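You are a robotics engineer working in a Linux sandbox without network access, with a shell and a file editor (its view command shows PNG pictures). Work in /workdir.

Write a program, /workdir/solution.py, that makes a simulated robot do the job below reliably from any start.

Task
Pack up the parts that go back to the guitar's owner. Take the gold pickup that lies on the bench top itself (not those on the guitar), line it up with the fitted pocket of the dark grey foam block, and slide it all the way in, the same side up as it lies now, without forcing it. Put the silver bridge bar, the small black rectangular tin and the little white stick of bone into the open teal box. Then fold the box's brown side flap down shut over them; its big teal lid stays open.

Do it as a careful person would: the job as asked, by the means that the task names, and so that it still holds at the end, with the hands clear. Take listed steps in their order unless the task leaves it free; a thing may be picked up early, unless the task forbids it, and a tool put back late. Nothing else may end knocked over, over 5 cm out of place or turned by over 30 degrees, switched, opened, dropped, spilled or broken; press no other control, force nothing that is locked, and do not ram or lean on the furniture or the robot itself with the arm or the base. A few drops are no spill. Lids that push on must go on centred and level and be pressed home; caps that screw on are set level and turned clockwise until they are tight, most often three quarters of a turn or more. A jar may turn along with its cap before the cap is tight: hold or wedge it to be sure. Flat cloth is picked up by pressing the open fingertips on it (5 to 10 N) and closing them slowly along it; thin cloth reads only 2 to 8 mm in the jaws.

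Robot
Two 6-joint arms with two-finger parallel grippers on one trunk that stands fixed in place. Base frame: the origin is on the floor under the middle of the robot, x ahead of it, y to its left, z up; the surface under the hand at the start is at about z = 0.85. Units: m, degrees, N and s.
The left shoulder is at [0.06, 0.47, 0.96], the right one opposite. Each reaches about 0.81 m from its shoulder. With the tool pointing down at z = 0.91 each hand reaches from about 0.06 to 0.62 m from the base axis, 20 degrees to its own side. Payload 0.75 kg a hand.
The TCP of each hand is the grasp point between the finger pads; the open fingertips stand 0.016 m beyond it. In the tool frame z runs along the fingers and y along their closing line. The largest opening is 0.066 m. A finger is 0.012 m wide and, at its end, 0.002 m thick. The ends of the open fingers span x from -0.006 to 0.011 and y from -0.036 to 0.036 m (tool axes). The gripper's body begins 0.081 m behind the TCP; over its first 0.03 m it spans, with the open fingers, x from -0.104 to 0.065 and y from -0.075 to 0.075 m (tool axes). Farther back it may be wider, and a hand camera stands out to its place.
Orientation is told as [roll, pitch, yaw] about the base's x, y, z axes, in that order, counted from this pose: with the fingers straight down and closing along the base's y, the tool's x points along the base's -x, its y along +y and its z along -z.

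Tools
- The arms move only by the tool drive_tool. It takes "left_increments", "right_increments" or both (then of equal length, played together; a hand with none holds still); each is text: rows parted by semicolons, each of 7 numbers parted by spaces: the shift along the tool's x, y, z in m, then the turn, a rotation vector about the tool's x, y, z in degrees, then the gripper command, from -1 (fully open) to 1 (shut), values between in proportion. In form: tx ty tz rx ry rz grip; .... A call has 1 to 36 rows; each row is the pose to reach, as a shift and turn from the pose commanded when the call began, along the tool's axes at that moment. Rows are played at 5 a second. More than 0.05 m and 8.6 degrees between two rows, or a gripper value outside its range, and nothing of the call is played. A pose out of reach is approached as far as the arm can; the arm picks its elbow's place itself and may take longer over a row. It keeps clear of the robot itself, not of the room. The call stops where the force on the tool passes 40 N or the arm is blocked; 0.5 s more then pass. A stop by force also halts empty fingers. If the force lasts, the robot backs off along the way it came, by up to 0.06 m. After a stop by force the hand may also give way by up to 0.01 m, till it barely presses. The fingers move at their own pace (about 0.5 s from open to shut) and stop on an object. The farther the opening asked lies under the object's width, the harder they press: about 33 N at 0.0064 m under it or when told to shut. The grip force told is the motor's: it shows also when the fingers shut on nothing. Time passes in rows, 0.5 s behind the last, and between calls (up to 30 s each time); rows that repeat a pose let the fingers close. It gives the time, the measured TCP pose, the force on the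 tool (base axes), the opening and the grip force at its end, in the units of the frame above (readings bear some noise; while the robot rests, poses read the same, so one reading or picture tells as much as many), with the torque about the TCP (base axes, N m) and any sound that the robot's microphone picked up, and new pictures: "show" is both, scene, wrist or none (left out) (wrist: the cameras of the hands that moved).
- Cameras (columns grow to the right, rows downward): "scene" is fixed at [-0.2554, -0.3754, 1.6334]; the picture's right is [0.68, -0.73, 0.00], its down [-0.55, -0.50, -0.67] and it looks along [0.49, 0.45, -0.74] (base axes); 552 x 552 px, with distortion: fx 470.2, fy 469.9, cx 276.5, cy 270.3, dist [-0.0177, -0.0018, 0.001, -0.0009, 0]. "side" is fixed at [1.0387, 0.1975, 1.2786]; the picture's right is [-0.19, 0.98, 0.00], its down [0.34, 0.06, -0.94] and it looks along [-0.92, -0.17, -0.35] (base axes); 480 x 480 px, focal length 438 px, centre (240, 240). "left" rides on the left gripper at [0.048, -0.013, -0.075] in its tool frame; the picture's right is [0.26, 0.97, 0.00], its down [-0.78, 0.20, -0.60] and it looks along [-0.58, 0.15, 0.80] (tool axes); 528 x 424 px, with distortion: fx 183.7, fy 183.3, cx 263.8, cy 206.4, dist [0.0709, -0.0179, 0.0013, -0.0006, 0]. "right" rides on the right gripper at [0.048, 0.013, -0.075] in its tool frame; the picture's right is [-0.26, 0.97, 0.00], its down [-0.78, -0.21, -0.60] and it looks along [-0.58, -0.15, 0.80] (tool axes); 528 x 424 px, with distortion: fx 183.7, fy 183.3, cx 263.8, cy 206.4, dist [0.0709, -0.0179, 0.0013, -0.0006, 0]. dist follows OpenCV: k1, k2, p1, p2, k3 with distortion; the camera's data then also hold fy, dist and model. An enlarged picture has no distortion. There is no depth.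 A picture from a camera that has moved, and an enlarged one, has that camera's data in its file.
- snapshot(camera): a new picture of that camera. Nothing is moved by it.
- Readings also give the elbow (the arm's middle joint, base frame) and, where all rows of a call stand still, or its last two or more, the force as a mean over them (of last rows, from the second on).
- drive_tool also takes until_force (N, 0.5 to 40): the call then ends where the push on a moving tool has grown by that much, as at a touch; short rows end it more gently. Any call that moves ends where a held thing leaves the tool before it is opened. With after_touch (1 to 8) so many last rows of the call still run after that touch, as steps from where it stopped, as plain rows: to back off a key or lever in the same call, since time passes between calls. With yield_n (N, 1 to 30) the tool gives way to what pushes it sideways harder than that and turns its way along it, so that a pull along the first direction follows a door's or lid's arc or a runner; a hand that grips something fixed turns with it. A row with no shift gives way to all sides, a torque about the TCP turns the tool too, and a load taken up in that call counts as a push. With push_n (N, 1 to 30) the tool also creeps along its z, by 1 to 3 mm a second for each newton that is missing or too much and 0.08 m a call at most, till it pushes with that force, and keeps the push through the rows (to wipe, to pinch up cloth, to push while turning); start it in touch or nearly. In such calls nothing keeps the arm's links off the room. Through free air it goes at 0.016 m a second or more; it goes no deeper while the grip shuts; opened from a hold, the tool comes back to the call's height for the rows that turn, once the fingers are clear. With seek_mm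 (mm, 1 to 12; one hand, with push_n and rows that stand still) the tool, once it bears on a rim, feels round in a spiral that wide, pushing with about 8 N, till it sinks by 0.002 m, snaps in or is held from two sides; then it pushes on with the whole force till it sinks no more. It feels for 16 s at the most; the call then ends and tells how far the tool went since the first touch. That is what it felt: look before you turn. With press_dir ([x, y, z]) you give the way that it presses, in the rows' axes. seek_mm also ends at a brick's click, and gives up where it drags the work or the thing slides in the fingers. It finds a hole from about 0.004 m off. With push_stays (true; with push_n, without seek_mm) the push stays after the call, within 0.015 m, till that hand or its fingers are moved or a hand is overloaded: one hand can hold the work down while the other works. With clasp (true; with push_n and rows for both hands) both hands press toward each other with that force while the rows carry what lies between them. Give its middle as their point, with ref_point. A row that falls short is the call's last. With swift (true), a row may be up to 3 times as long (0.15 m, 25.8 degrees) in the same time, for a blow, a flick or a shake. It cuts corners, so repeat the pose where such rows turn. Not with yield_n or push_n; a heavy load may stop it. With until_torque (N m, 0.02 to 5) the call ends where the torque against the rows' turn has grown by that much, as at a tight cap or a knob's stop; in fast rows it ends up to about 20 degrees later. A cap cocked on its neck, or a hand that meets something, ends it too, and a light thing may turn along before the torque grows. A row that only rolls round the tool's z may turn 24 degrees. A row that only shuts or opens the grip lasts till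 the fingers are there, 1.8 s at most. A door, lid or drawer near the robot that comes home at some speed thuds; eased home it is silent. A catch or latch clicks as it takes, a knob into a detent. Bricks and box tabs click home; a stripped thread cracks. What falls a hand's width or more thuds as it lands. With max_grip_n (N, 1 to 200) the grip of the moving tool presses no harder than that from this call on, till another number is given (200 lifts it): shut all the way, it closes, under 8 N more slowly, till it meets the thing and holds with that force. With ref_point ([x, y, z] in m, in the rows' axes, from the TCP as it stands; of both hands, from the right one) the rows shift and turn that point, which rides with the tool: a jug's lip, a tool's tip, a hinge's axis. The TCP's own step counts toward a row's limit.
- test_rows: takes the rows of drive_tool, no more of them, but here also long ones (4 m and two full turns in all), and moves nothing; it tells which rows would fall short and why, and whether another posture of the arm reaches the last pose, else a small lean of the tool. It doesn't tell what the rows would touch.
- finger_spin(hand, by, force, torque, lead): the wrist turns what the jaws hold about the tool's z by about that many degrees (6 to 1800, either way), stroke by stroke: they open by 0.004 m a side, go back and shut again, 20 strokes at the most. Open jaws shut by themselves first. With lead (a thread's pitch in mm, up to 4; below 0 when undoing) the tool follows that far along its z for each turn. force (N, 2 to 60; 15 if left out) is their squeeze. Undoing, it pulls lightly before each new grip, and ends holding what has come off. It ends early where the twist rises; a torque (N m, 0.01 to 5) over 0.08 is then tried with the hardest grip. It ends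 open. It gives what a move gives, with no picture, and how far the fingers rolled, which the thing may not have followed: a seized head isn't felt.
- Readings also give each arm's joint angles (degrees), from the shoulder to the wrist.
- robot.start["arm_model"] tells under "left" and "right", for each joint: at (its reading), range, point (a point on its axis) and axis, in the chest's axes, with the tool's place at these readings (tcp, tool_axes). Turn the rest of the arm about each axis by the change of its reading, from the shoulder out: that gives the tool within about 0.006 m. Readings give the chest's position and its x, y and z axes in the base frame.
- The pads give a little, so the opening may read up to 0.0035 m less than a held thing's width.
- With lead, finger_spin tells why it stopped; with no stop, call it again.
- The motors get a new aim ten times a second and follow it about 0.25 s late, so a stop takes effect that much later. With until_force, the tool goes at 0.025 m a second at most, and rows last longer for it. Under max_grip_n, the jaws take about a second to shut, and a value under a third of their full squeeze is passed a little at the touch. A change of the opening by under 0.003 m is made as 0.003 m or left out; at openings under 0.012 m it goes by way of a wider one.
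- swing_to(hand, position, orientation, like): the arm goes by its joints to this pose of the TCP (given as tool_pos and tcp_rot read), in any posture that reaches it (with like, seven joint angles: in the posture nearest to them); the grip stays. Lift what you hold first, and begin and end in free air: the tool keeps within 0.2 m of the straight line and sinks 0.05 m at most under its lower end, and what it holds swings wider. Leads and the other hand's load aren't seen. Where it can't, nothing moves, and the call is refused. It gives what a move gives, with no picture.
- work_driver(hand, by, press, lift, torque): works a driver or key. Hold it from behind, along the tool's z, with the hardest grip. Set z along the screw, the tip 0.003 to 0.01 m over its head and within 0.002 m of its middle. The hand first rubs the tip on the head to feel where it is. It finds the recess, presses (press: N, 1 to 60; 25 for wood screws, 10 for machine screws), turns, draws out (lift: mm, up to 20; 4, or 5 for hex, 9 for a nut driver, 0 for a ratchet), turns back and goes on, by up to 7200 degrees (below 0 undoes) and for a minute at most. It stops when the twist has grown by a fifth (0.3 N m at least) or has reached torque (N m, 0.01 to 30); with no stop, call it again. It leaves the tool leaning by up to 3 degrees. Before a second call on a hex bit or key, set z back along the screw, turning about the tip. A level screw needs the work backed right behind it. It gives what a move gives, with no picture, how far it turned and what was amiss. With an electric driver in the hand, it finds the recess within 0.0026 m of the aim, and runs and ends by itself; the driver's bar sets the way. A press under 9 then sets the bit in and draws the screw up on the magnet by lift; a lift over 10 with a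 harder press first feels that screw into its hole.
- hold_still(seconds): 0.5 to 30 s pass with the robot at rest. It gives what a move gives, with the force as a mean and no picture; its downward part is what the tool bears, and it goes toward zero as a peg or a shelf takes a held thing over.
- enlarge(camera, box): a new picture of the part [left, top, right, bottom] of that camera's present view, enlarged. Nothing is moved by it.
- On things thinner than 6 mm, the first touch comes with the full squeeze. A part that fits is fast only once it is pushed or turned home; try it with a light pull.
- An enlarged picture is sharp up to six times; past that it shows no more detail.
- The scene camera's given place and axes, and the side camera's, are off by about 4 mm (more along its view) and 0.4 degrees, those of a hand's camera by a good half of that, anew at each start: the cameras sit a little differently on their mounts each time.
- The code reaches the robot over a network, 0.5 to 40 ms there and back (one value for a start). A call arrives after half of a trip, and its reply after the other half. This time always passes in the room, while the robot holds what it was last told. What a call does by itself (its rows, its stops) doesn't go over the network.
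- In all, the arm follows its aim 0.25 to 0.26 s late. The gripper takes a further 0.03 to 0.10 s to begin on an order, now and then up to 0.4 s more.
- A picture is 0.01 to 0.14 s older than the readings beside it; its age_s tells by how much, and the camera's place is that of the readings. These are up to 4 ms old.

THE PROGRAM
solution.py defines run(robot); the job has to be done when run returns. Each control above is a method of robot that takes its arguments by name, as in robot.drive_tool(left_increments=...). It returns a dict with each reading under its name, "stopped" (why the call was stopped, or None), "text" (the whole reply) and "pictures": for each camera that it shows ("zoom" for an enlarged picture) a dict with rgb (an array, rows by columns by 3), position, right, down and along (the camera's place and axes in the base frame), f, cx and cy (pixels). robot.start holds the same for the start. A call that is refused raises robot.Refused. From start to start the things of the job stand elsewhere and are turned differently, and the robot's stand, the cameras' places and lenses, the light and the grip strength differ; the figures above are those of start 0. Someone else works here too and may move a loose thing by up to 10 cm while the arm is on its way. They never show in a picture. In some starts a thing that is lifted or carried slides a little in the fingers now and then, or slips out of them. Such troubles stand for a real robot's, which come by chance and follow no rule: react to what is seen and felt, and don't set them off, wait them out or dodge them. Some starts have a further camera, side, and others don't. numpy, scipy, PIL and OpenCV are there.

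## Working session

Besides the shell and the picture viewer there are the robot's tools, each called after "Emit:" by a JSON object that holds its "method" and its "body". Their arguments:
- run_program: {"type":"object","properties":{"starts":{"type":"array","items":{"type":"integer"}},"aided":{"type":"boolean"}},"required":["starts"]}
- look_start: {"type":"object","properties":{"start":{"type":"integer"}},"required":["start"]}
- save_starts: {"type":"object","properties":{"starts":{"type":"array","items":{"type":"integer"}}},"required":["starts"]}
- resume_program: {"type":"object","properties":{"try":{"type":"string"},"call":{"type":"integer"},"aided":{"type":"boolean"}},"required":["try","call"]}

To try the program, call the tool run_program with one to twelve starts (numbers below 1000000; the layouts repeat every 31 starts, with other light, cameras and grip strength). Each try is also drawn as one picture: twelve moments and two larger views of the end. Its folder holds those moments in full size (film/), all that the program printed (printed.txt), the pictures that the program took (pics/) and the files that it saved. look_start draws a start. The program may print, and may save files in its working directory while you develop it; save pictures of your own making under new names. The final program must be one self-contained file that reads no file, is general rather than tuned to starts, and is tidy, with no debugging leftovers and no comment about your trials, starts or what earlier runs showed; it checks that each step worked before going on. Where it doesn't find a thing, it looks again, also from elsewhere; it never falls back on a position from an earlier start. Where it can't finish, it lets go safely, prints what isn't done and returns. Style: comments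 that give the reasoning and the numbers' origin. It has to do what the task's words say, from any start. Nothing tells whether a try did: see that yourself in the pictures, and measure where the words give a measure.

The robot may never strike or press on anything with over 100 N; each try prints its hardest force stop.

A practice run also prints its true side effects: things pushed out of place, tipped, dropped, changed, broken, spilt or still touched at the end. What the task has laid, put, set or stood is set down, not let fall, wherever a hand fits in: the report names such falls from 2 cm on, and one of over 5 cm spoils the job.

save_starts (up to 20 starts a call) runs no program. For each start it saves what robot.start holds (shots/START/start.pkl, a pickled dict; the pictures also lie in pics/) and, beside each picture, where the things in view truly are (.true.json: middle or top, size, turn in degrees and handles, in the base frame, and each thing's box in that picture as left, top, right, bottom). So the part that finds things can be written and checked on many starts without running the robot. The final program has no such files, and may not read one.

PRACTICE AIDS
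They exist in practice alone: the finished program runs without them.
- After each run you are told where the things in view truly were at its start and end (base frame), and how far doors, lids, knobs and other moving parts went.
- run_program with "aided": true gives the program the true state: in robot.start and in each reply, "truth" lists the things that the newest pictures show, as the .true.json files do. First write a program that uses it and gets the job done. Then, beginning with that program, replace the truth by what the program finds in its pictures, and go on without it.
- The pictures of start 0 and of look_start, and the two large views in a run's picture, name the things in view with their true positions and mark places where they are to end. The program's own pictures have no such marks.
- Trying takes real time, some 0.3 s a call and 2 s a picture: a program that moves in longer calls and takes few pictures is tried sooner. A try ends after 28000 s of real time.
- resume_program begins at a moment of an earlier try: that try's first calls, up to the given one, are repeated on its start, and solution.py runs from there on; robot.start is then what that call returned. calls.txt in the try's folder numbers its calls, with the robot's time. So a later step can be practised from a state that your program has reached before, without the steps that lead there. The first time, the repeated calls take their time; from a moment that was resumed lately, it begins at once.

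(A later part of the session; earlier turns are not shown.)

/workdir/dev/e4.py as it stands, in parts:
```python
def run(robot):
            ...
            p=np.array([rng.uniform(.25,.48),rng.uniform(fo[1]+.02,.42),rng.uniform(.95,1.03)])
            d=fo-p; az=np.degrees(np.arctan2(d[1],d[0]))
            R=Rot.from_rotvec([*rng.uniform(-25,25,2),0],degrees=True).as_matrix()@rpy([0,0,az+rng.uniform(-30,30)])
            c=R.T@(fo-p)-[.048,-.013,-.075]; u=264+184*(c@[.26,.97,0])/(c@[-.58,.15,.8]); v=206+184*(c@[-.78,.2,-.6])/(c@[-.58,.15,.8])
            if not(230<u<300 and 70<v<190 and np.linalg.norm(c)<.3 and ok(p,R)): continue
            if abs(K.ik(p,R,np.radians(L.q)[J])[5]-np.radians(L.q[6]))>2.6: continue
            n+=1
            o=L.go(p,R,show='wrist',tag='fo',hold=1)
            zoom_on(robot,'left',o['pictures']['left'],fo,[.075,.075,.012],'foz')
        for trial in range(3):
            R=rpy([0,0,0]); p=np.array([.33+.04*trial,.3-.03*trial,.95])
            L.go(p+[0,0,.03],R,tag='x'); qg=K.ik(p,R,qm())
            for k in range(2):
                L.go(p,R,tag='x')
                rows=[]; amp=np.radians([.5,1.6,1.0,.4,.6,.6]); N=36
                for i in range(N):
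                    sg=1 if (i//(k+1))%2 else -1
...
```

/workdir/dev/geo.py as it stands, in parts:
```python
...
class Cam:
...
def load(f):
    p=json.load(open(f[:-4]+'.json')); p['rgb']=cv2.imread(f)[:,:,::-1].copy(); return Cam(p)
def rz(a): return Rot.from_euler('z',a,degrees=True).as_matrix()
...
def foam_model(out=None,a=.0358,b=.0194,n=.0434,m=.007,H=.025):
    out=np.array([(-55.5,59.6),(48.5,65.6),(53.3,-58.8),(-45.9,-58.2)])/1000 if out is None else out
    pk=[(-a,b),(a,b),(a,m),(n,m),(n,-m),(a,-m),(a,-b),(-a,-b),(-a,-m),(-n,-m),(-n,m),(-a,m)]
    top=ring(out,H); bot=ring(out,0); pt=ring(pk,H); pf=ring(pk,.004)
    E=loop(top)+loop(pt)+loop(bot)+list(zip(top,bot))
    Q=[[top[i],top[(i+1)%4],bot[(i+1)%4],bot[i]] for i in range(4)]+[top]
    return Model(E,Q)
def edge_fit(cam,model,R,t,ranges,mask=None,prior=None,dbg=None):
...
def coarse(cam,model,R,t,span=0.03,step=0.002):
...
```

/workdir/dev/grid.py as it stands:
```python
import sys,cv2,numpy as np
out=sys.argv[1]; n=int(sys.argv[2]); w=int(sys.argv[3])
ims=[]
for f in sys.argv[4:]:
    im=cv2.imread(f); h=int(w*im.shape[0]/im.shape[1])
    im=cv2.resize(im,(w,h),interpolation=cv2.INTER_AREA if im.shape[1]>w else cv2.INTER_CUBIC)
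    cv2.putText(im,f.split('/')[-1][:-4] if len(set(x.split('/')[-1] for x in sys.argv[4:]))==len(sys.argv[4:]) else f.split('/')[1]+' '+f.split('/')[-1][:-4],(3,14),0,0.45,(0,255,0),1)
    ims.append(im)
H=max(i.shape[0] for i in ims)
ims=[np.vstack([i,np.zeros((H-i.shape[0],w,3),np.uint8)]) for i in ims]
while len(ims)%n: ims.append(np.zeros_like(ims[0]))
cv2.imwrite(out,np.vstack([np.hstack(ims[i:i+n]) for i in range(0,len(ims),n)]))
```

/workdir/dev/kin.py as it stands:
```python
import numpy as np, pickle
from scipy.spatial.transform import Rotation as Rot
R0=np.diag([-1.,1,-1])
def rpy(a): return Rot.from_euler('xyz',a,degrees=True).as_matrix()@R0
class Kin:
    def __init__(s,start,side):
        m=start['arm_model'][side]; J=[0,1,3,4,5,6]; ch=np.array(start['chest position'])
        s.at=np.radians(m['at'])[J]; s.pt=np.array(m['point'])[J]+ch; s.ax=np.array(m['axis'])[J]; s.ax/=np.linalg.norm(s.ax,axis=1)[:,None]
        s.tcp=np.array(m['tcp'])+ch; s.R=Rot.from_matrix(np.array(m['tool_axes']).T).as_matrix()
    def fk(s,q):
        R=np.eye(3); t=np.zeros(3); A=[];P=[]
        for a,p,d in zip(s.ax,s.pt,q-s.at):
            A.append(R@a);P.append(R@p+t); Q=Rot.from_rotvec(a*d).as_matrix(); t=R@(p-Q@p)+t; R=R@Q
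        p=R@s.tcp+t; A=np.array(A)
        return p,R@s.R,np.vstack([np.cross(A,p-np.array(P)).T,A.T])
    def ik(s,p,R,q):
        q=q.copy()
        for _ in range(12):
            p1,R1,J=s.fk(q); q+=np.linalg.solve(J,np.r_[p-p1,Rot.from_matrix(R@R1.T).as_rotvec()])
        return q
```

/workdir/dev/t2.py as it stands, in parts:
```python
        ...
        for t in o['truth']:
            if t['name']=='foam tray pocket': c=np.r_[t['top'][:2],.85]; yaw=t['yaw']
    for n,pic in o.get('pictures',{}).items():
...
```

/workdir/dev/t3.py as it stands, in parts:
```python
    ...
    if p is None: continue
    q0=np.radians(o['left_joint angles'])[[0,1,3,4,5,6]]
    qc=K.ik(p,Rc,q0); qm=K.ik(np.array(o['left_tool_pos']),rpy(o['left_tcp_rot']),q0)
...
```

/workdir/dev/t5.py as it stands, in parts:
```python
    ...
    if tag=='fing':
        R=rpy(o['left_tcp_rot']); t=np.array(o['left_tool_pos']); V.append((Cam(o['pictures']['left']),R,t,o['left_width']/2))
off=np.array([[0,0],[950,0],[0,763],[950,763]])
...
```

View /workdir/tmp/a.png

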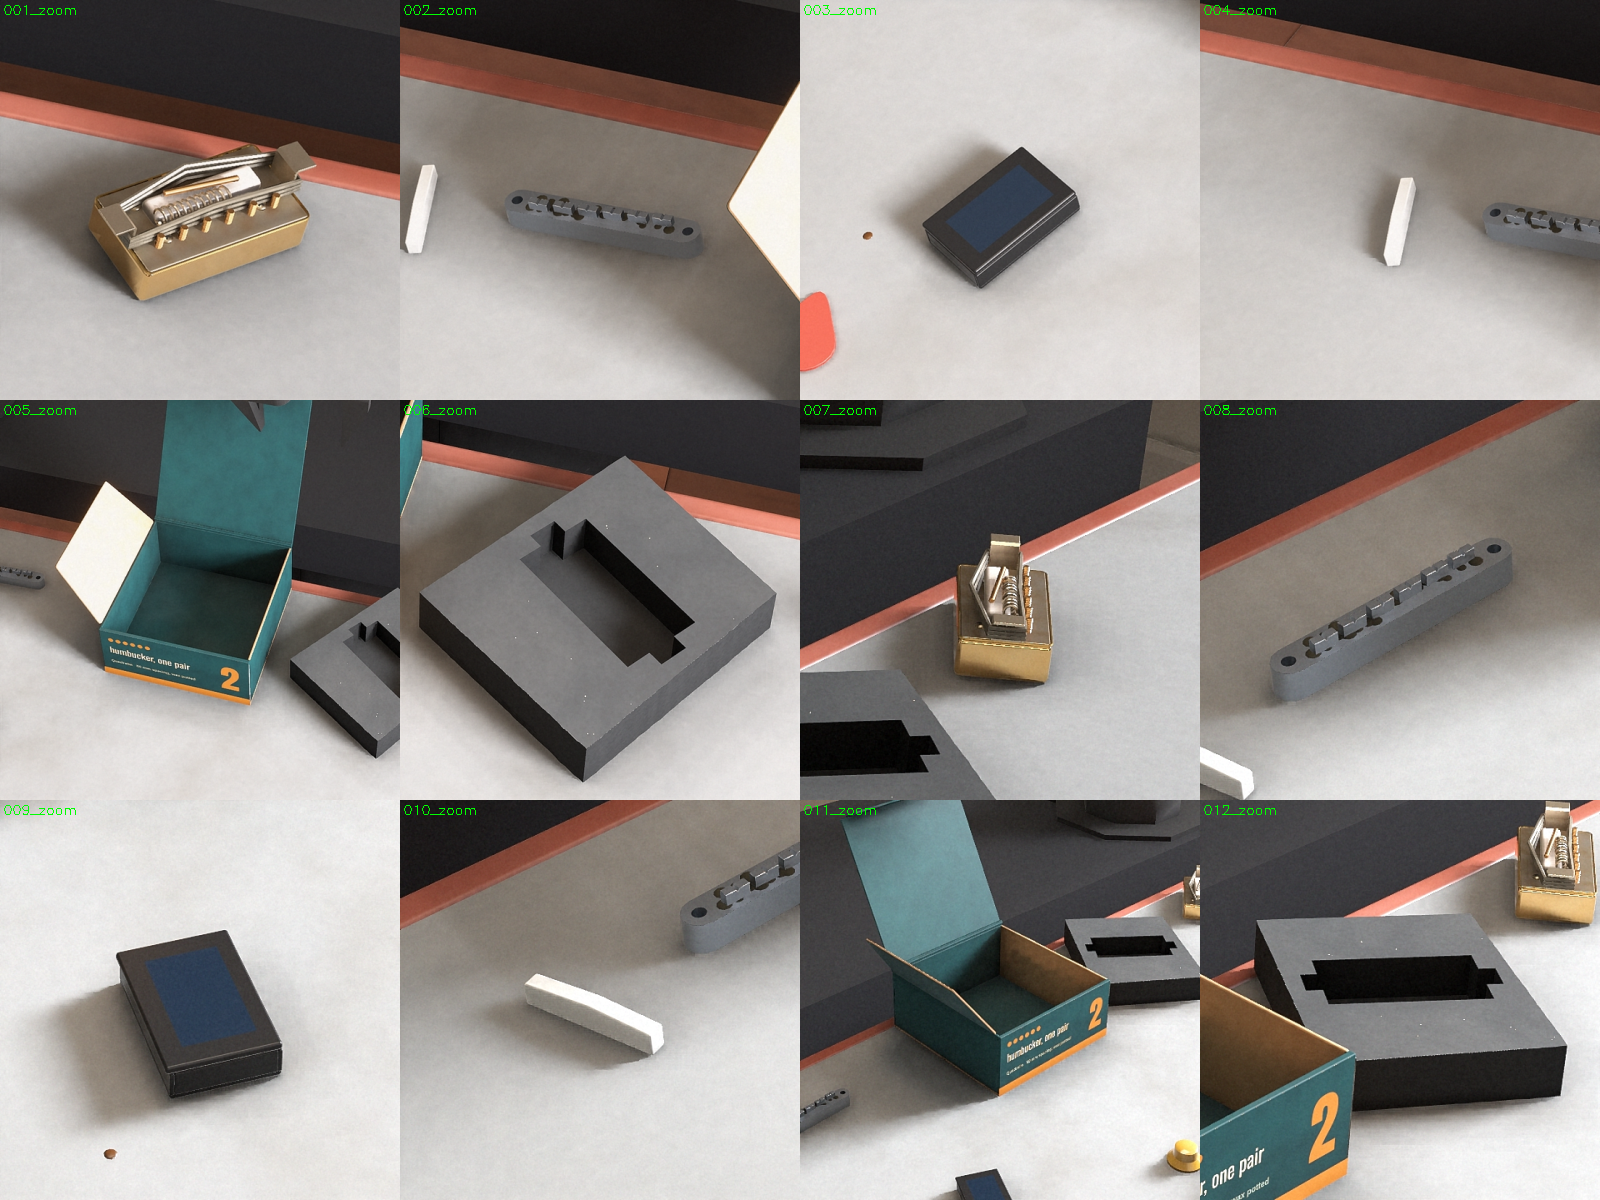

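```bash
cd /workdir; P=runs/005_start26/pics; Q=runs/006_start7/pics; python3 dev/grid.py tmp/a.png 3 528 $P/002_left.png $P/004_zoom.png $P/011_zoom.png $P/020_left.png $P/021_zoom.png $P/038_left.png $P/039_zoom.png $Q/011_right.png $Q/016_right.png
```

```text
(no output)
```

View /workdir/tmp/a.png

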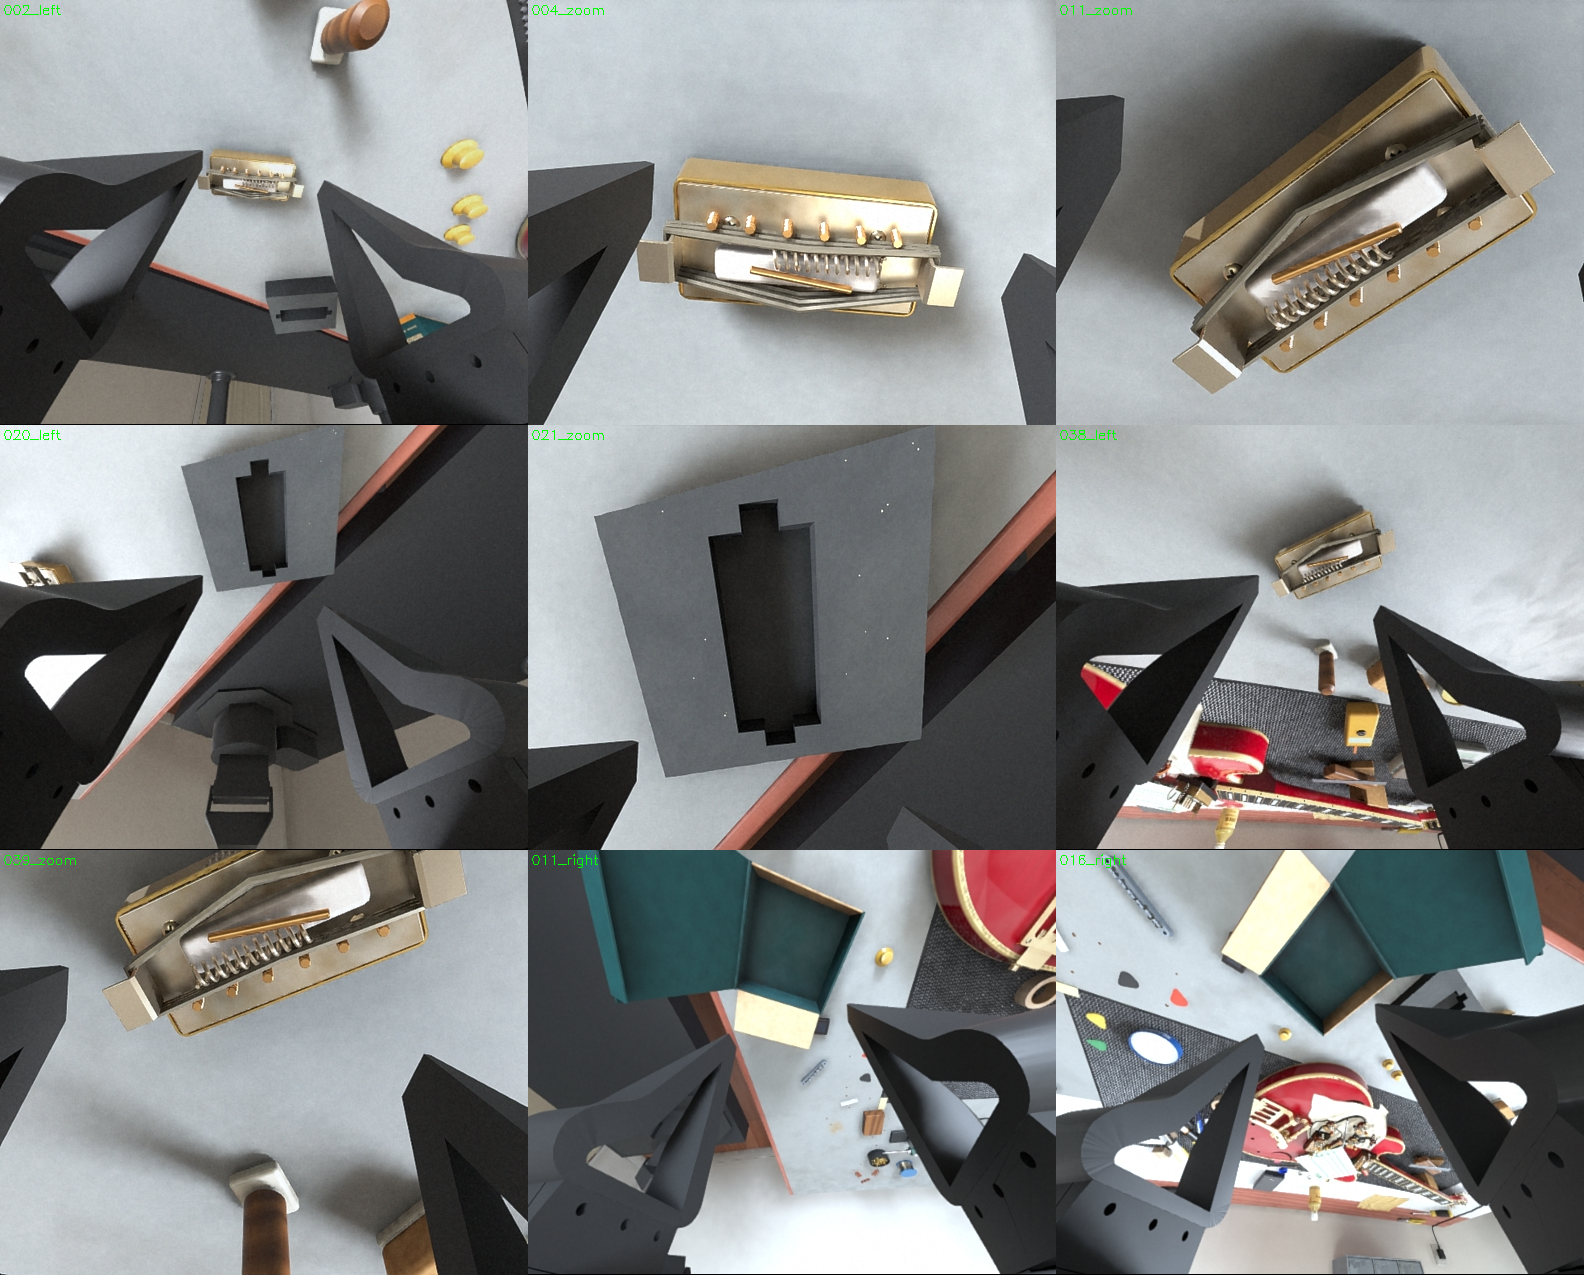

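```bash
cd /workdir; cat > dev/t8.py <<'E'
import sys; sys.path.insert(0,'dev')
from geo import *
from kin import Kin,rpy
out=np.array([(-55.88,59.49),(48.04,65.89),(53.85,-58.8),(-45.62,-58.43)])/1000
M=foam_model(out,.0358,.0193,.0433,.00697,.0246)
res={}
for run,st in [('007_start25',25),('007_start22',22),('007_start19',19)]:
    log=pickle.load(open(f'runs/{run}/log.pkl','rb')); D=[]
    for tag,side,p,Rc,o in log:
        if 'truth' in o:
            for t in o['truth']:
                if t['name']=='foam tray pocket': c=np.r_[t['top'][:2],.85]; yaw=t['yaw']
        if tag=='fo': last=o
        if tag=='foz':
            cam=Cam(o['pictures']['zoom']); R=rz(yaw); t=coarse(cam,M,R,c)
            R2,t2,g,rms=edge_fit(cam,M,R,t,[12,10,8,6,5,4,3,2,2],dbg=f'tmp/fit{st}_{len(D):02d}.png')
            E=R@R2.T; tp=np.array(last['left_tool_pos']); true=E@(tp-t2)+c
            print(st,len(D),last['left_tcp_rot'],last['left_joint angles'],'rot',np.round(Rot.from_matrix(E).as_rotvec(degrees=True),1),'tcp',np.round((true-tp)*1000,1),round(g,2),round(rms,2))
            D.append(dict(q=last['left_joint angles'],p=tp,R=rpy(last['left_tcp_rot']),cpos=cam.pos,cR=cam.R,R2=R2,t2=t2,g=g,rms=rms,c=c,yaw=yaw))
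    res[st]=D
pickle.dump(res,open('tmp/t8.pkl','wb'))
E
python3 dev/t8.py
```

```text
25 0 [1.8, -27.4, -121.1] [10.9, 14.9, 0.0, 87.3, 26.3, 86.6, -113.5] rot [-2.7 -4.3 -0.3] tcp [-0.2 -5.8 -2.9] 0.92 0.21
25 1 [-11.3, -2.8, -12.1] [32.4, -13.4, 0.0, 115.3, 10.2, 71.8, 17.4] rot [-2.9 -2.6 -1.6] tcp [ 2.  -8.2 -2.4] 0.9 0.25
25 2 [-0.7, -0.5, -82.5] [30.2, 3.8, 0.0, 93.2, 0.8, 83.3, -52.5] rot [-3.2 -2.6 -2.3] tcp [-1.7 -8.7 -5.4] 0.74 0.21
25 3 [-3.4, -8.6, -129.3] [28.0, 14.4, 0.0, 86.6, 7.8, 84.2, -102.7] rot [-3.6 -2.7 -1.8] tcp [-2.6 -7.8 -4.9] 0.89 0.21
25 4 [8.3, -30.3, -63.4] [36.7, -16.4, 0.0, 124.9, 8.4, 41.1, -29.3] rot [-1.   4.1 -1. ] tcp [ 24.1 -10.9   6.7] 0.4 0.26
25 5 [-22.4, -11.9, -88.9] [14.2, 22.6, 0.0, 79.0, 16.6, 97.5, -77.7] rot [-3.5 -3.8 -1. ] tcp [-1.4 -7.1 -6.4] 0.95 0.21
25 6 [-5.0, -17.3, -95.0] [20.5, -5.1, 0.0, 104.5, 18.2, 81.3, -78.2] rot [-2.9 -3.6 -1.1] tcp [ 1.  -8.4 -2.8] 0.94 0.23
25 7 [0.2, -20.9, -59.7] [26.0, -20.3, 0.0, 126.5, 13.5, 56.9, -39.5] rot [-2.1 -3.5 -1.1] tcp [ 2.8 -7.3  0.6] 0.95 0.25
25 8 [-17.6, -24.1, -96.0] [9.8, 19.2, 0.0, 86.3, 24.1, 91.9, -92.9] rot [-3.  -4.3 -0.3] tcp [-0.7 -6.8 -4.9] 0.97 0.18
25 9 [-22.1, -19.8, 2.8] [43.4, -18.8, 0.0, 135.4, 3.5, 34.2, 39.9] rot [-2.2 -2.6 -1.2] tcp [ 1.4 -6.3  3.2] 0.88 0.25
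25 10 [-0.1, 1.1, -97.0] [35.4, 4.6, 0.0, 97.1, -1.0, 78.9, -61.5] rot [-3.4 -2.1 -2.4] tcp [-2.3 -9.  -5.6] 0.7 0.19
25 11 [1.8, -7.8, -117.7] [18.5, 4.8, 0.0, 93.2, 8.1, 81.5, -100.3] rot [-2.8 -3.4 -1.8] tcp [-0.8 -7.2 -4.1] 0.91 0.23
25 12 [6.1, -2.4, -156.6] [22.6, 13.2, 0.0, 78.5, 5.9, 85.5, -134.2] rot [-3.1 -3.2 -2.2] tcp [-2.9 -6.  -4. ] 0.89 0.23
25 13 [0.0, -12.4, -113.7] [24.0, 13.5, 0.0, 90.1, 12.7, 76.7, -92.7] rot [-3.  -3.4 -1.4] tcp [-0.9 -7.4 -3. ] 0.77 0.24
25 14 [-0.7, -12.8, -33.7] [36.7, -17.0, 0.0, 115.5, 0.1, 68.7, 2.8] rot [-2.7 -2.2 -2.3] tcp [ 0.5 -9.5 -1.3] 0.91 0.28
25 15 [18.5, -8.3, -149.0] [16.8, 6.0, 0.0, 100.7, 20.1, 66.0, -138.0] rot [-2.2 -4.  -0.8] tcp [ 0.  -4.4 -1.5] 0.84 0.17
22 0 [-9.5, -5.6, -29.6] [32.5, -13.4, 0.0, 115.4, 9.7, 72.2, -0.2] rot [-0.8  1.5 -2.3] tcp [ 3.8 -0.4 -1.6] 0.76 0.32
22 1 [-8.3, 11.7, -101.4] [38.7, 12.4, 0.0, 86.2, -6.5, 94.2, -61.6] rot [-1.4  2.3 -2.1] tcp [ 0.2  0.2 -3.9] 0.68 0.3
22 2 [-1.8, 0.0, -109.7] [30.2, 5.5, 0.0, 92.8, 0.3, 83.5, -79.5] rot [-1.3  1.4 -2.2] tcp [-0.  -1.8 -2.9] 0.74 0.31
22 3 [-0.1, -9.3, -151.3] [28.1, 14.2, 0.0, 86.8, 7.7, 84.2, -124.4] rot [-1.8  0.9 -2.1] tcp [-2.  -1.6 -0.5] 0.79 0.32
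22 4 [-2.0, -12.5, -38.2] [42.3, -17.0, 0.0, 126.2, 1.3, 58.3, 3.3] rot [-0.   1.5 -1.8] tcp [ 3.3  1.1 -2.4] 0.73 0.32
22 5 [-4.8, 6.8, -88.5] [41.7, 1.8, 0.0, 97.7, -1.7, 88.8, -46.4] rot [-0.3  3.4 -2.2] tcp [ 4.9 -2.3 -2.7] 0.79 0.3
22 6 [-19.4, -16.1, -101.9] [14.3, 22.7, 0.0, 78.6, 16.0, 97.9, -91.0] rot [-2.8  0.4 -2. ] tcp [ 0.9 -2.9  1.2] 0.8 0.31
22 7 [2.4, -17.9, -120.5] [20.3, -5.1, 0.0, 105.0, 18.2, 81.4, -102.8] rot [-1.9  0.4 -2.3] tcp [ 1.  -3.6 -0.1] 0.86 0.3
22 8 [6.9, -19.1, -79.3] [26.2, -20.2, 0.0, 126.6, 12.9, 57.2, -57.4] rot [-0.7  0.6 -2. ] tcp [ 3.6 -2.6 -1.1] 0.69 0.32
22 9 [-10.4, -9.0, -84.9] [25.0, -3.0, 0.0, 104.5, 13.0, 83.3, -62.8] rot [-1.5  1.1 -2.3] tcp [ 2.5 -3.4 -0.3] 0.83 0.32
22 10 [-11.4, -27.1, -111.0] [9.8, 19.3, 0.0, 86.2, 23.5, 92.1, -106.8] rot [-2.9 -0.1 -1.8] tcp [ 1.9 -3.4  2.3] 0.83 0.31
22 11 [-16.8, -24.5, -11.2] [43.4, -19.2, 0.0, 136.0, 3.5, 33.9, 26.0] rot [ 0.6  1.1 -1.2] tcp [ 5.1  3.1 -2.9] 0.66 0.34
22 12 [-7.0, -3.8, -52.5] [35.5, -2.2, 0.0, 103.9, 8.0, 76.9, -18.9] rot [-0.7  2.  -2.3] tcp [ 3.9 -1.  -1.3] 0.8 0.29
22 13 [3.6, -11.4, -54.4] [36.8, -16.7, 0.0, 115.4, -0.1, 69.4, -17.3] rot [-0.4  1.9 -2.3] tcp [ 3.7 -0.1 -2.6] 0.73 0.31
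22 14 [-11.8, -9.5, -88.7] [25.5, -3.3, 0.0, 103.9, 13.7, 86.0, -66.0] rot [-1.7  1.2 -2.3] tcp [ 2.6 -3.3 -0.2] 0.78 0.35
22 15 [-6.0, -22.1, -88.9] [8.0, -2.4, 0.0, 107.6, 23.1, 78.5, -87.5] rot [-2.1 -0.2 -2.1] tcp [ 3.8 -4.4  1.3] 0.83 0.29
19 0 [-5.8, -26.5, -105.2] [11.5, 15.2, 0.0, 86.6, 25.9, 86.9, -98.6] rot [0.2 1.1 2.2] tcp [ 2.1  3.4 -1.2] 0.89 0.23
19 1 [-1.5, 1.6, -59.4] [30.6, 6.1, 0.0, 92.6, 0.5, 83.5, -28.9] rot [0.  0.4 2.6] tcp [-0.1  3.8  0.7] 0.79 0.25
19 2 [-8.9, -24.2, -88.6] [11.1, 15.3, 0.0, 85.5, 25.5, 83.9, -83.3] rot [0.  1.1 2.1] tcp [ 0.7  3.8 -1.3] 0.8 0.24
19 3 [14.2, -23.0, -100.2] [22.4, 0.1, 0.0, 110.8, 23.8, 51.8, -87.0] rot [-0.7  1.2  2.2] tcp [ 2.1  3.9 -0.6] 0.79 0.24
19 4 [-7.2, -5.8, -97.9] [28.5, 14.7, 0.0, 86.0, 7.9, 84.1, -70.9] rot [0.  0.3 2.5] tcp [2.  3.9 0.2] 0.77 0.26
19 5 [-15.0, -5.8, -127.2] [24.2, 34.7, 0.0, 48.1, 2.2, 113.1, -103.2] rot [0.3 0.2 2.4] tcp [ 2.2  3.2 -0.7] 0.81 0.24
19 6 [0.7, -30.4, -49.0] [37.9, -15.4, 0.0, 124.1, 7.4, 41.6, -15.2] rot [-1.   1.6  2. ] tcp [ 0.2  3.8 -1. ] 0.86 0.27
19 7 [6.7, -16.1, -82.4] [24.7, -3.1, 0.0, 105.3, 10.8, 63.7, -60.4] rot [-0.6  0.9  2.4] tcp [ 1.1  4.2 -0.4] 0.83 0.21
19 8 [-3.3, -19.7, -49.7] [27.1, -19.5, 0.0, 126.1, 12.5, 57.0, -28.6] rot [-0.6  1.2  2.3] tcp [0.  3.4 0.3] 0.9 0.28
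19 9 [-22.4, -19.4, -82.6] [10.2, 19.2, 0.0, 86.3, 24.0, 91.6, -79.4] rot [0.5 1.  2.2] tcp [ 1.1  3.8 -0.8] 0.96 0.2
19 10 [-23.4, -18.1, 7.4] [44.6, -18.2, 0.0, 135.1, 2.1, 33.9, 46.7] rot [-0.9  1.6  2.4] tcp [-1.5  1.1  0.3] 0.78 0.28
19 11 [0.6, 1.1, -68.0] [36.1, 5.3, 0.0, 96.3, -1.1, 79.1, -31.8] rot [-0.2  0.8  2.5] tcp [1.2 4.5 1.4] 0.79 0.27
19 12 [-0.6, -8.0, -103.0] [19.0, 5.2, 0.0, 93.0, 8.0, 81.6, -85.2] rot [-0.1  0.5  2.4] tcp [ 1.8  3.2 -0.2] 0.76 0.24
19 13 [5.0, -4.0, -142.7] [23.2, 14.0, 0.0, 77.5, 5.9, 86.1, -119.7] rot [-0.2  0.5  2.4] tcp [3.  2.3 0.1] 0.85 0.25
19 14 [12.0, -9.6, -119.0] [20.3, 5.9, 0.0, 96.3, 11.9, 67.6, -101.4] rot [-0.6  0.8  2.4] tcp [ 3.   3.3 -0.2] 0.75 0.22
19 15 [-6.5, 3.9, -1.2] [36.1, 0.4, 0.0, 102.3, 7.8, 76.9, 33.3] rot [0.  1.2 2.4] tcp [-1.1  1.6  2. ] 0.82 0.27
```

```bash
cd /workdir; cat > dev/t9.py <<'E'
import sys; sys.path.insert(0,'dev')
from geo import *
from kin import Kin,rpy
np.set_printoptions(suppress=True,linewidth=200,precision=2)
res=pickle.load(open('tmp/t8.pkl','rb')); J=[0,1,3,4,5,6]
rv=lambda v:Rot.from_rotvec(v).as_matrix()
for st,D in res.items():
    K=Kin(pickle.load(open(f'shots/{st}/start.pkl','rb')),'left'); D=[d for d in D if d['g']>.6]
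    for d in D: d['qq']=K.ik(d['p'],d['R'],np.radians(d['q'])[J]); d['Jm']=K.fk(d['qq'])[2]
    for mode in ['joint','joint+sag','constE']:
        def f(x):
            out=[]
            for d in D:
                if mode=='constE': p,R=d['p']+x[:3]*.3,rv(x[3:6])@d['R']
                else:
                    dq=x[:6].copy()
                    if mode=='joint+sag': dq+=x[15:21]*d['Jm'][2]/.3
                    p,R,_=K.fk(d['qq']+dq)
                cp=p+R@(d['R'].T@(d['cpos']-d['p'])+x[6:9]); cR=R@rv(x[9:12])@d['R'].T@d['cR']
                Rf=rz(d['yaw']+np.degrees(x[14])); tf=d['c']+[x[12],x[13],0]
                Rm=cR@d['cR'].T@d['R2']; tm=cp+cR@d['cR'].T@(d['t2']-d['cpos'])
                out+=[(tm-tf)/.0004,Rot.from_matrix(Rm@Rf.T).as_rotvec(degrees=True)/.2]
            return np.concatenate(out+[x[:6]/.04,x[6:9]/.002,x[9:12]/.004,x[12:14]/.0003,[x[14]/.005],x[15:]/.02])
        r=least_squares(f,np.zeros(21),x_scale=.01); x=r.x; e=r.fun[:6*len(D)].reshape(-1,6)*[.4,.4,.4,.2,.2,.2]
        print(st,mode,'dq',np.degrees(x[:6]),'mount',x[6:9]*1000,np.degrees(x[9:12]),'sag',np.degrees(x[15:]),'rms',e.std(0))
E
python3 dev/t9.py; python3 - <<'E'
import pickle
print(pickle.load(open('/workdir/shots/0/start.pkl','rb'))['arm_model'])
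E
```

```text
25 joint dq [ 0.24 -0.87  1.51  1.52 -3.99 -3.03] mount [-1.42 -2.02  3.14] [-0.31 -0.17  0.04] sag [0. 0. 0. 0. 0. 0.] rms [0.64 0.43 1.09 0.08 0.22 0.08]
25 joint+sag dq [-0.05 -2.55  3.53  1.93 -3.93 -3.35] mount [-1.91 -1.46  3.66] [-0.36  0.07  0.05] sag [-0.   -0.99  1.57 -0.74 -1.02  0.  ] rms [0.45 0.43 0.36 0.09 0.22 0.09]
25 constE dq [ 0.06 -1.54 -1.86 -3.03 -2.89  1.25] mount [-1.83 -0.42 -6.64] [-0.03  0.33  2.23] sag [0. 0. 0. 0. 0. 0.] rms [2.28 1.08 2.25 0.35 0.41 0.62]
22 joint dq [-1.23  0.3  -0.34  2.03  1.1  -3.03] mount [-3.05  1.85  2.59] [-0.14  0.28  0.02] sag [0. 0. 0. 0. 0. 0.] rms [0.29 0.33 0.35 0.21 0.33 0.08]
22 joint+sag dq [-1.17  0.93 -0.24  1.95  0.96 -3.07] mount [-3.02  1.83  1.77] [-0.11  0.26  0.02] sag [-0.    0.45  0.09  0.54  0.1  -0.  ] rms [0.26 0.36 0.29 0.21 0.33 0.07]
22 constE dq [ 0.14  0.52  0.42 -1.75  2.46  2.08] mount [-3.58  2.08  4.15] [-0.75  0.55  3.25] sag [0. 0. 0. 0. 0. 0.] rms [0.96 1.42 1.32 0.42 0.47 0.23]
19 joint dq [-0.26  0.19 -0.27  0.33  0.3   2.22] mount [ 2.9   1.03 -0.41] [ 0.01  0.05 -0.05] sag [0. 0. 0. 0. 0. 0.] rms [0.35 0.21 0.4  0.06 0.22 0.07]
19 joint+sag dq [-0.32 -0.42 -0.24  0.42  0.42  2.24] mount [2.82 1.01 0.46] [-0.02  0.09 -0.04] sag [-0.   -0.37  0.02 -0.48 -0.24 -0.  ] rms [0.33 0.23 0.33 0.08 0.19 0.07]
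19 constE dq [ 0.12  0.23  0.08 -0.38  0.42  0.61] mount [ 1.95  0.01 -0.25] [ 0.05  0.21 -1.59] sag [0. 0. 0. 0. 0. 0.] rms [0.4  0.28 0.43 0.14 0.2  0.1 ]
{'left': {'at': [60.85, 21.56, 0.0, 53.49, -0.03, 105.68, 60.8], 'range': [[-175.0, 175.0], [-104.0, 70.0], [0.0, 0.0], [2.0, 178.0], [-175.0, 175.0], [-105.0, 126.0], [-175.0, 175.0]], 'point': [[0.06, 0.47, -0.048], [0.06, 0.47, 0.0], [0.06, 0.47, 0.0], [0.1407, 0.3254, 0.2571], [0.2348, 0.1566, 0.3087], [0.2818, 0.0722, 0.3345], [0.2812, 0.0734, 0.2298]], 'axis': [[0.0, 0.0, -1.0], [0.8734, 0.487, 0.0], [0.0, 0.0, 0.0], [0.8734, 0.487, 0.0], [-0.4705, 0.8438, -0.258], [0.8733, 0.4871, 0.0005], [0.0057, -0.0113, 0.9999]], 'slides': [False, False, False, False, False, False, False], 'tcp': [0.2808, 0.0745, 0.1348], 'tool_axes': [[-1.0, 0.0, 0.0049], [0.0001, 0.9999, 0.0113], [-0.0049, 0.0113, -0.9999]]}, 'right': {'at': [39.81, 4.25, 0.0, 83.47, -0.01, 92.91, 39.66], 'range': [[-175.0, 175.0], [-104.0, 70.0], [0.0, 0.0], [2.0, 178.0], [-175.0, 175.0], [-105.0, 126.0], [-175.0, 175.0]], 'point': [[0.06, -0.47, -0.0481], [0.06, -0.47, 0.0], [0.06, -0.47, 0.0], [0.1227, -0.4177, 0.2948], [0.2762, -0.2898, 0.3027], [0.353, -0.2258, 0.3067], [0.3521, -0.2266, 0.2019]], 'axis': [[0.0, 0.0, 1.0], [-0.6403, 0.7682, 0.0], [0.0, 0.0, 0.0], [-0.6403, 0.7682, 0.0], [0.7676, 0.6398, 0.0397], [-0.6403, 0.7682, -0.0001], [-0.0084, -0.0072, -0.9999]], 'slides': [False, False, False, False, False, False, False], 'tcp': [0.3514, -0.2272, 0.1069], 'tool_axes': [[-1.0, -0.0018, 0.0076], [-0.0018, 1.0, -0.0072], [-0.0076, -0.0072, -0.9999]]}}
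```

```bash
cd /workdir; python3 - <<'E'
import json,glob,collections,numpy as np
D=collections.defaultdict(list)
for s in range(31):
    seen=set()
    for f in glob.glob(f'shots/{s}/pics/*.true.json'):
        for t in json.load(open(f))['things']:
            if 'centre' in t and 'size' in t:
                k=(t['name'],tuple(t['centre']))
                if k in seen: continue
                seen.add(k); D[t['name']].append((s,*t['centre'],*t['size'],t['foot_top_z'][1]))
for n,v in D.items():
    v=np.array(v); print(n,len(v),'x',v[:,1].min(),v[:,1].max(),'y',v[:,2].min(),v[:,2].max(),'size',v[0,4:7],'top',v[:,7].max(), sorted(set((a,b) for a,b in v[:,1:3].round(2).tolist()))[:8] if len(set(v[:,1]))<12 else '')
E
cat dev/e1.py dev/e3.py; cat runs/006_start7/calls.txt | tail -5; ls runs/006_start7
```

```text
new neck pickup 31 x 0.244 0.47 y 0.209 0.492 size [0.085 0.037 0.03 ] top 0.879 
nickel guitar bridge 31 x 0.236 0.447 y -0.357 -0.065 size [0.084 0.012 0.014] top 0.864 
pick tin 31 x 0.366 0.498 y -0.414 -0.155 size [0.044 0.03  0.009] top 0.859 
bone nut blank 31 x 0.269 0.517 y -0.456 -0.191 size [0.043 0.005 0.008] top 0.858 
pickup box 31 x 0.282 0.467 y -0.153 0.044 size [0.13  0.134 0.056] top 0.906 
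guitar pick 60 x 0.496 0.592 y -0.43 -0.2 size [0.027 0.03  0.001] top 0.853 [(0.5, -0.37), (0.5, -0.32), (0.5, -0.3), (0.5, -0.27), (0.5, -0.25), (0.5, -0.2), (0.55, -0.37), (0.55, -0.32)]
foam tray 30 x 0.266 0.437 y 0.046 0.284 size [0.111 0.126 0.025] top 0.875 
gold control knob 86 x 0.498 0.585 y -0.115 0.33 size [0.026 0.026 0.014] top 0.864 [(0.5, -0.12), (0.5, -0.06), (0.5, -0.02), (0.5, 0.12), (0.5, 0.17), (0.5, 0.22), (0.52, 0.16), (0.52, 0.21)]
alcohol pad dish 6 x 0.615 0.615 y -0.34 -0.24 size [0.08  0.078 0.012] top 0.863 [(0.62, -0.34), (0.62, -0.29), (0.62, -0.24)]
oil pad tin 1 x 0.53 0.53 y 0.61 0.61 size [0.064 0.062 0.012] top 0.861 [(0.53, 0.61)]
gold guitar bridge 1 x 0.505 0.505 y 0.745 0.745 size [0.084 0.012 0.014] top 0.864 [(0.5, 0.74)]
felt polishing block 1 x 0.525 0.525 y 0.515 0.515 size [0.06  0.036 0.028] top 0.878 [(0.52, 0.52)]
felt oil dauber 1 x 0.51 0.51 y 0.43 0.43 size [0.02  0.024 0.055] top 0.905 [(0.51, 0.43)]
mixing cup 1 x 0.51 0.51 y 0.84 0.84 size [0.048 0.047 0.034] top 0.884 [(0.51, 0.84)]
def run(robot):
    T=truth(robot.start); L=Arm(robot,'left')
    fo=np.array(T['foam tray']['centre'])
    print(T['foam tray'])
    try:
        L.go([fo[0],fo[1]+0.1,1.07],rpy([0,0,0]))
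        print(L.o['text'])
        for z in (1.0,0.95):
            for yaw in (0,-60,-120,-60,0,60):
                R=rpy([0,0,yaw])
                p=np.array([fo[0],fo[1],z])-R[:,0]*(-0.04)
                L.go(p,R,show='wrist',tag='view')
        p=L.cp.copy()
        for ax in range(3):
            for k in [1,2,3,4,5,6,7,8,7,6,5,4,3,2,1,0]:
                d=np.zeros(3); d[ax]=k*0.001
                L.go(p+d,tag='step%d'%ax)
        o=robot.hold_still(seconds=3); L.take(o); L.show('hold'); print(o['text'])
        z=zoom(robot,'left',[100,20,400,260]); print({k:(v if k!='rgb' else v.shape) for k,v in z.items()})
        z=zoom(robot,'left',[0,0,528,424]); print({k:(v if k!='rgb' else v.shape) for k,v in z.items()})
        L.go(p+[0,0.1,0.05],grip=1,show='wrist',hold=3)
        L.go(L.cp,grip=0,show='wrist',hold=3)
    finally: save()
def run(robot):
    T=truth(robot.start); L=Arm(robot,'left'); Rr=Arm(robot,'right')
    bx=np.array(T['pickup box']['centre']); by=T['pickup box']['yaw']; Rb=Rot.from_euler('z',by,degrees=True).as_matrix(); bx[2]=.85
    side=robot.start['side'] if 'side' in robot.start else robot.start['pictures']['side']; scene=robot.start['scene'] if 'scene' in robot.start else robot.start['pictures']['scene']
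    print(side['position'])
    try:
        L.go(L.cp+[0,0,.03]); p=np.array([0.45,0.25,1.10]); d=side['position']-p; az=np.degrees(np.arctan2(d[1],d[0]))
        for yaw in (az,az+90):
            L.go(p,rpy([0,0,yaw]),tag='hand')
            zoom_on(robot,'side',side,p+[0,0,.1],[.1,.1,.13],'handz')
        L.go([0.3,0.45,1.1],rpy([0,0,0]))
        Rr.go([0.3,-0.4,1.1])
        zoom_on(robot,'side',side,bx+[0,0,.09],[.11,.11,.1],'boxz'); zoom_on(robot,'scene',scene,bx+[0,0,.09],[.11,.11,.1],'boxz')
        for yaw in (-90,-30,30,90,150):
            R=rpy([0,0,yaw]); o=Rr.go(bx+[0,0,.25]+R[:,0]*0.0,R,show='wrist',tag='box')
            zoom_on(robot,'right',o['pictures']['right'],bx+[0,0,.06],[.11,.11,.05],'boxw')
        R=rpy([0,0,by]); W=lambda x,z: bx+Rb@np.array([x,-0.015,0])+[0,0,z+0.016]
        Rr.go(W(-.125,.25),R,grip=1); Rr.go(W(-.125,.085))
        def flap():
            o=robot.snapshot(camera='side'); T=truth(o); print('   flap',T['box flap']['now'],'lid',T['box lid']['now'],T['pickup box']['centre'],T['pickup box']['yaw'])
        for x,z in [(-.1,.085),(-.08,.087),(-.06,.09),(-.04,.088),(-.03,.08),(-.025,.07),(-.025,.063),(-.025,.059),(-.025,.056),(-.025,.053),(-.025,.05),(-.025,.06),(-.025,.07),(-.025,.1)]:
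            Rr.go(W(x,z),step=0.005,tag='flap'); flap()
        robot.hold_still(seconds=10); flap()
    finally: save()
47 40.7 s snapshot
48 42.6 s drive_tool
49 42.6 s snapshot
50 53.1 s hold_still
51 53.1 s snapshot
calls.txt
film
film.png
log.pkl
pics
printed.txt
solution.py
```

```bash
cd /workdir; python3 dev/grid.py tmp/a.png 3 552 shots/{1,13,15,27,30,10}/pics/000_scene.png
```

```text
(no output)
```

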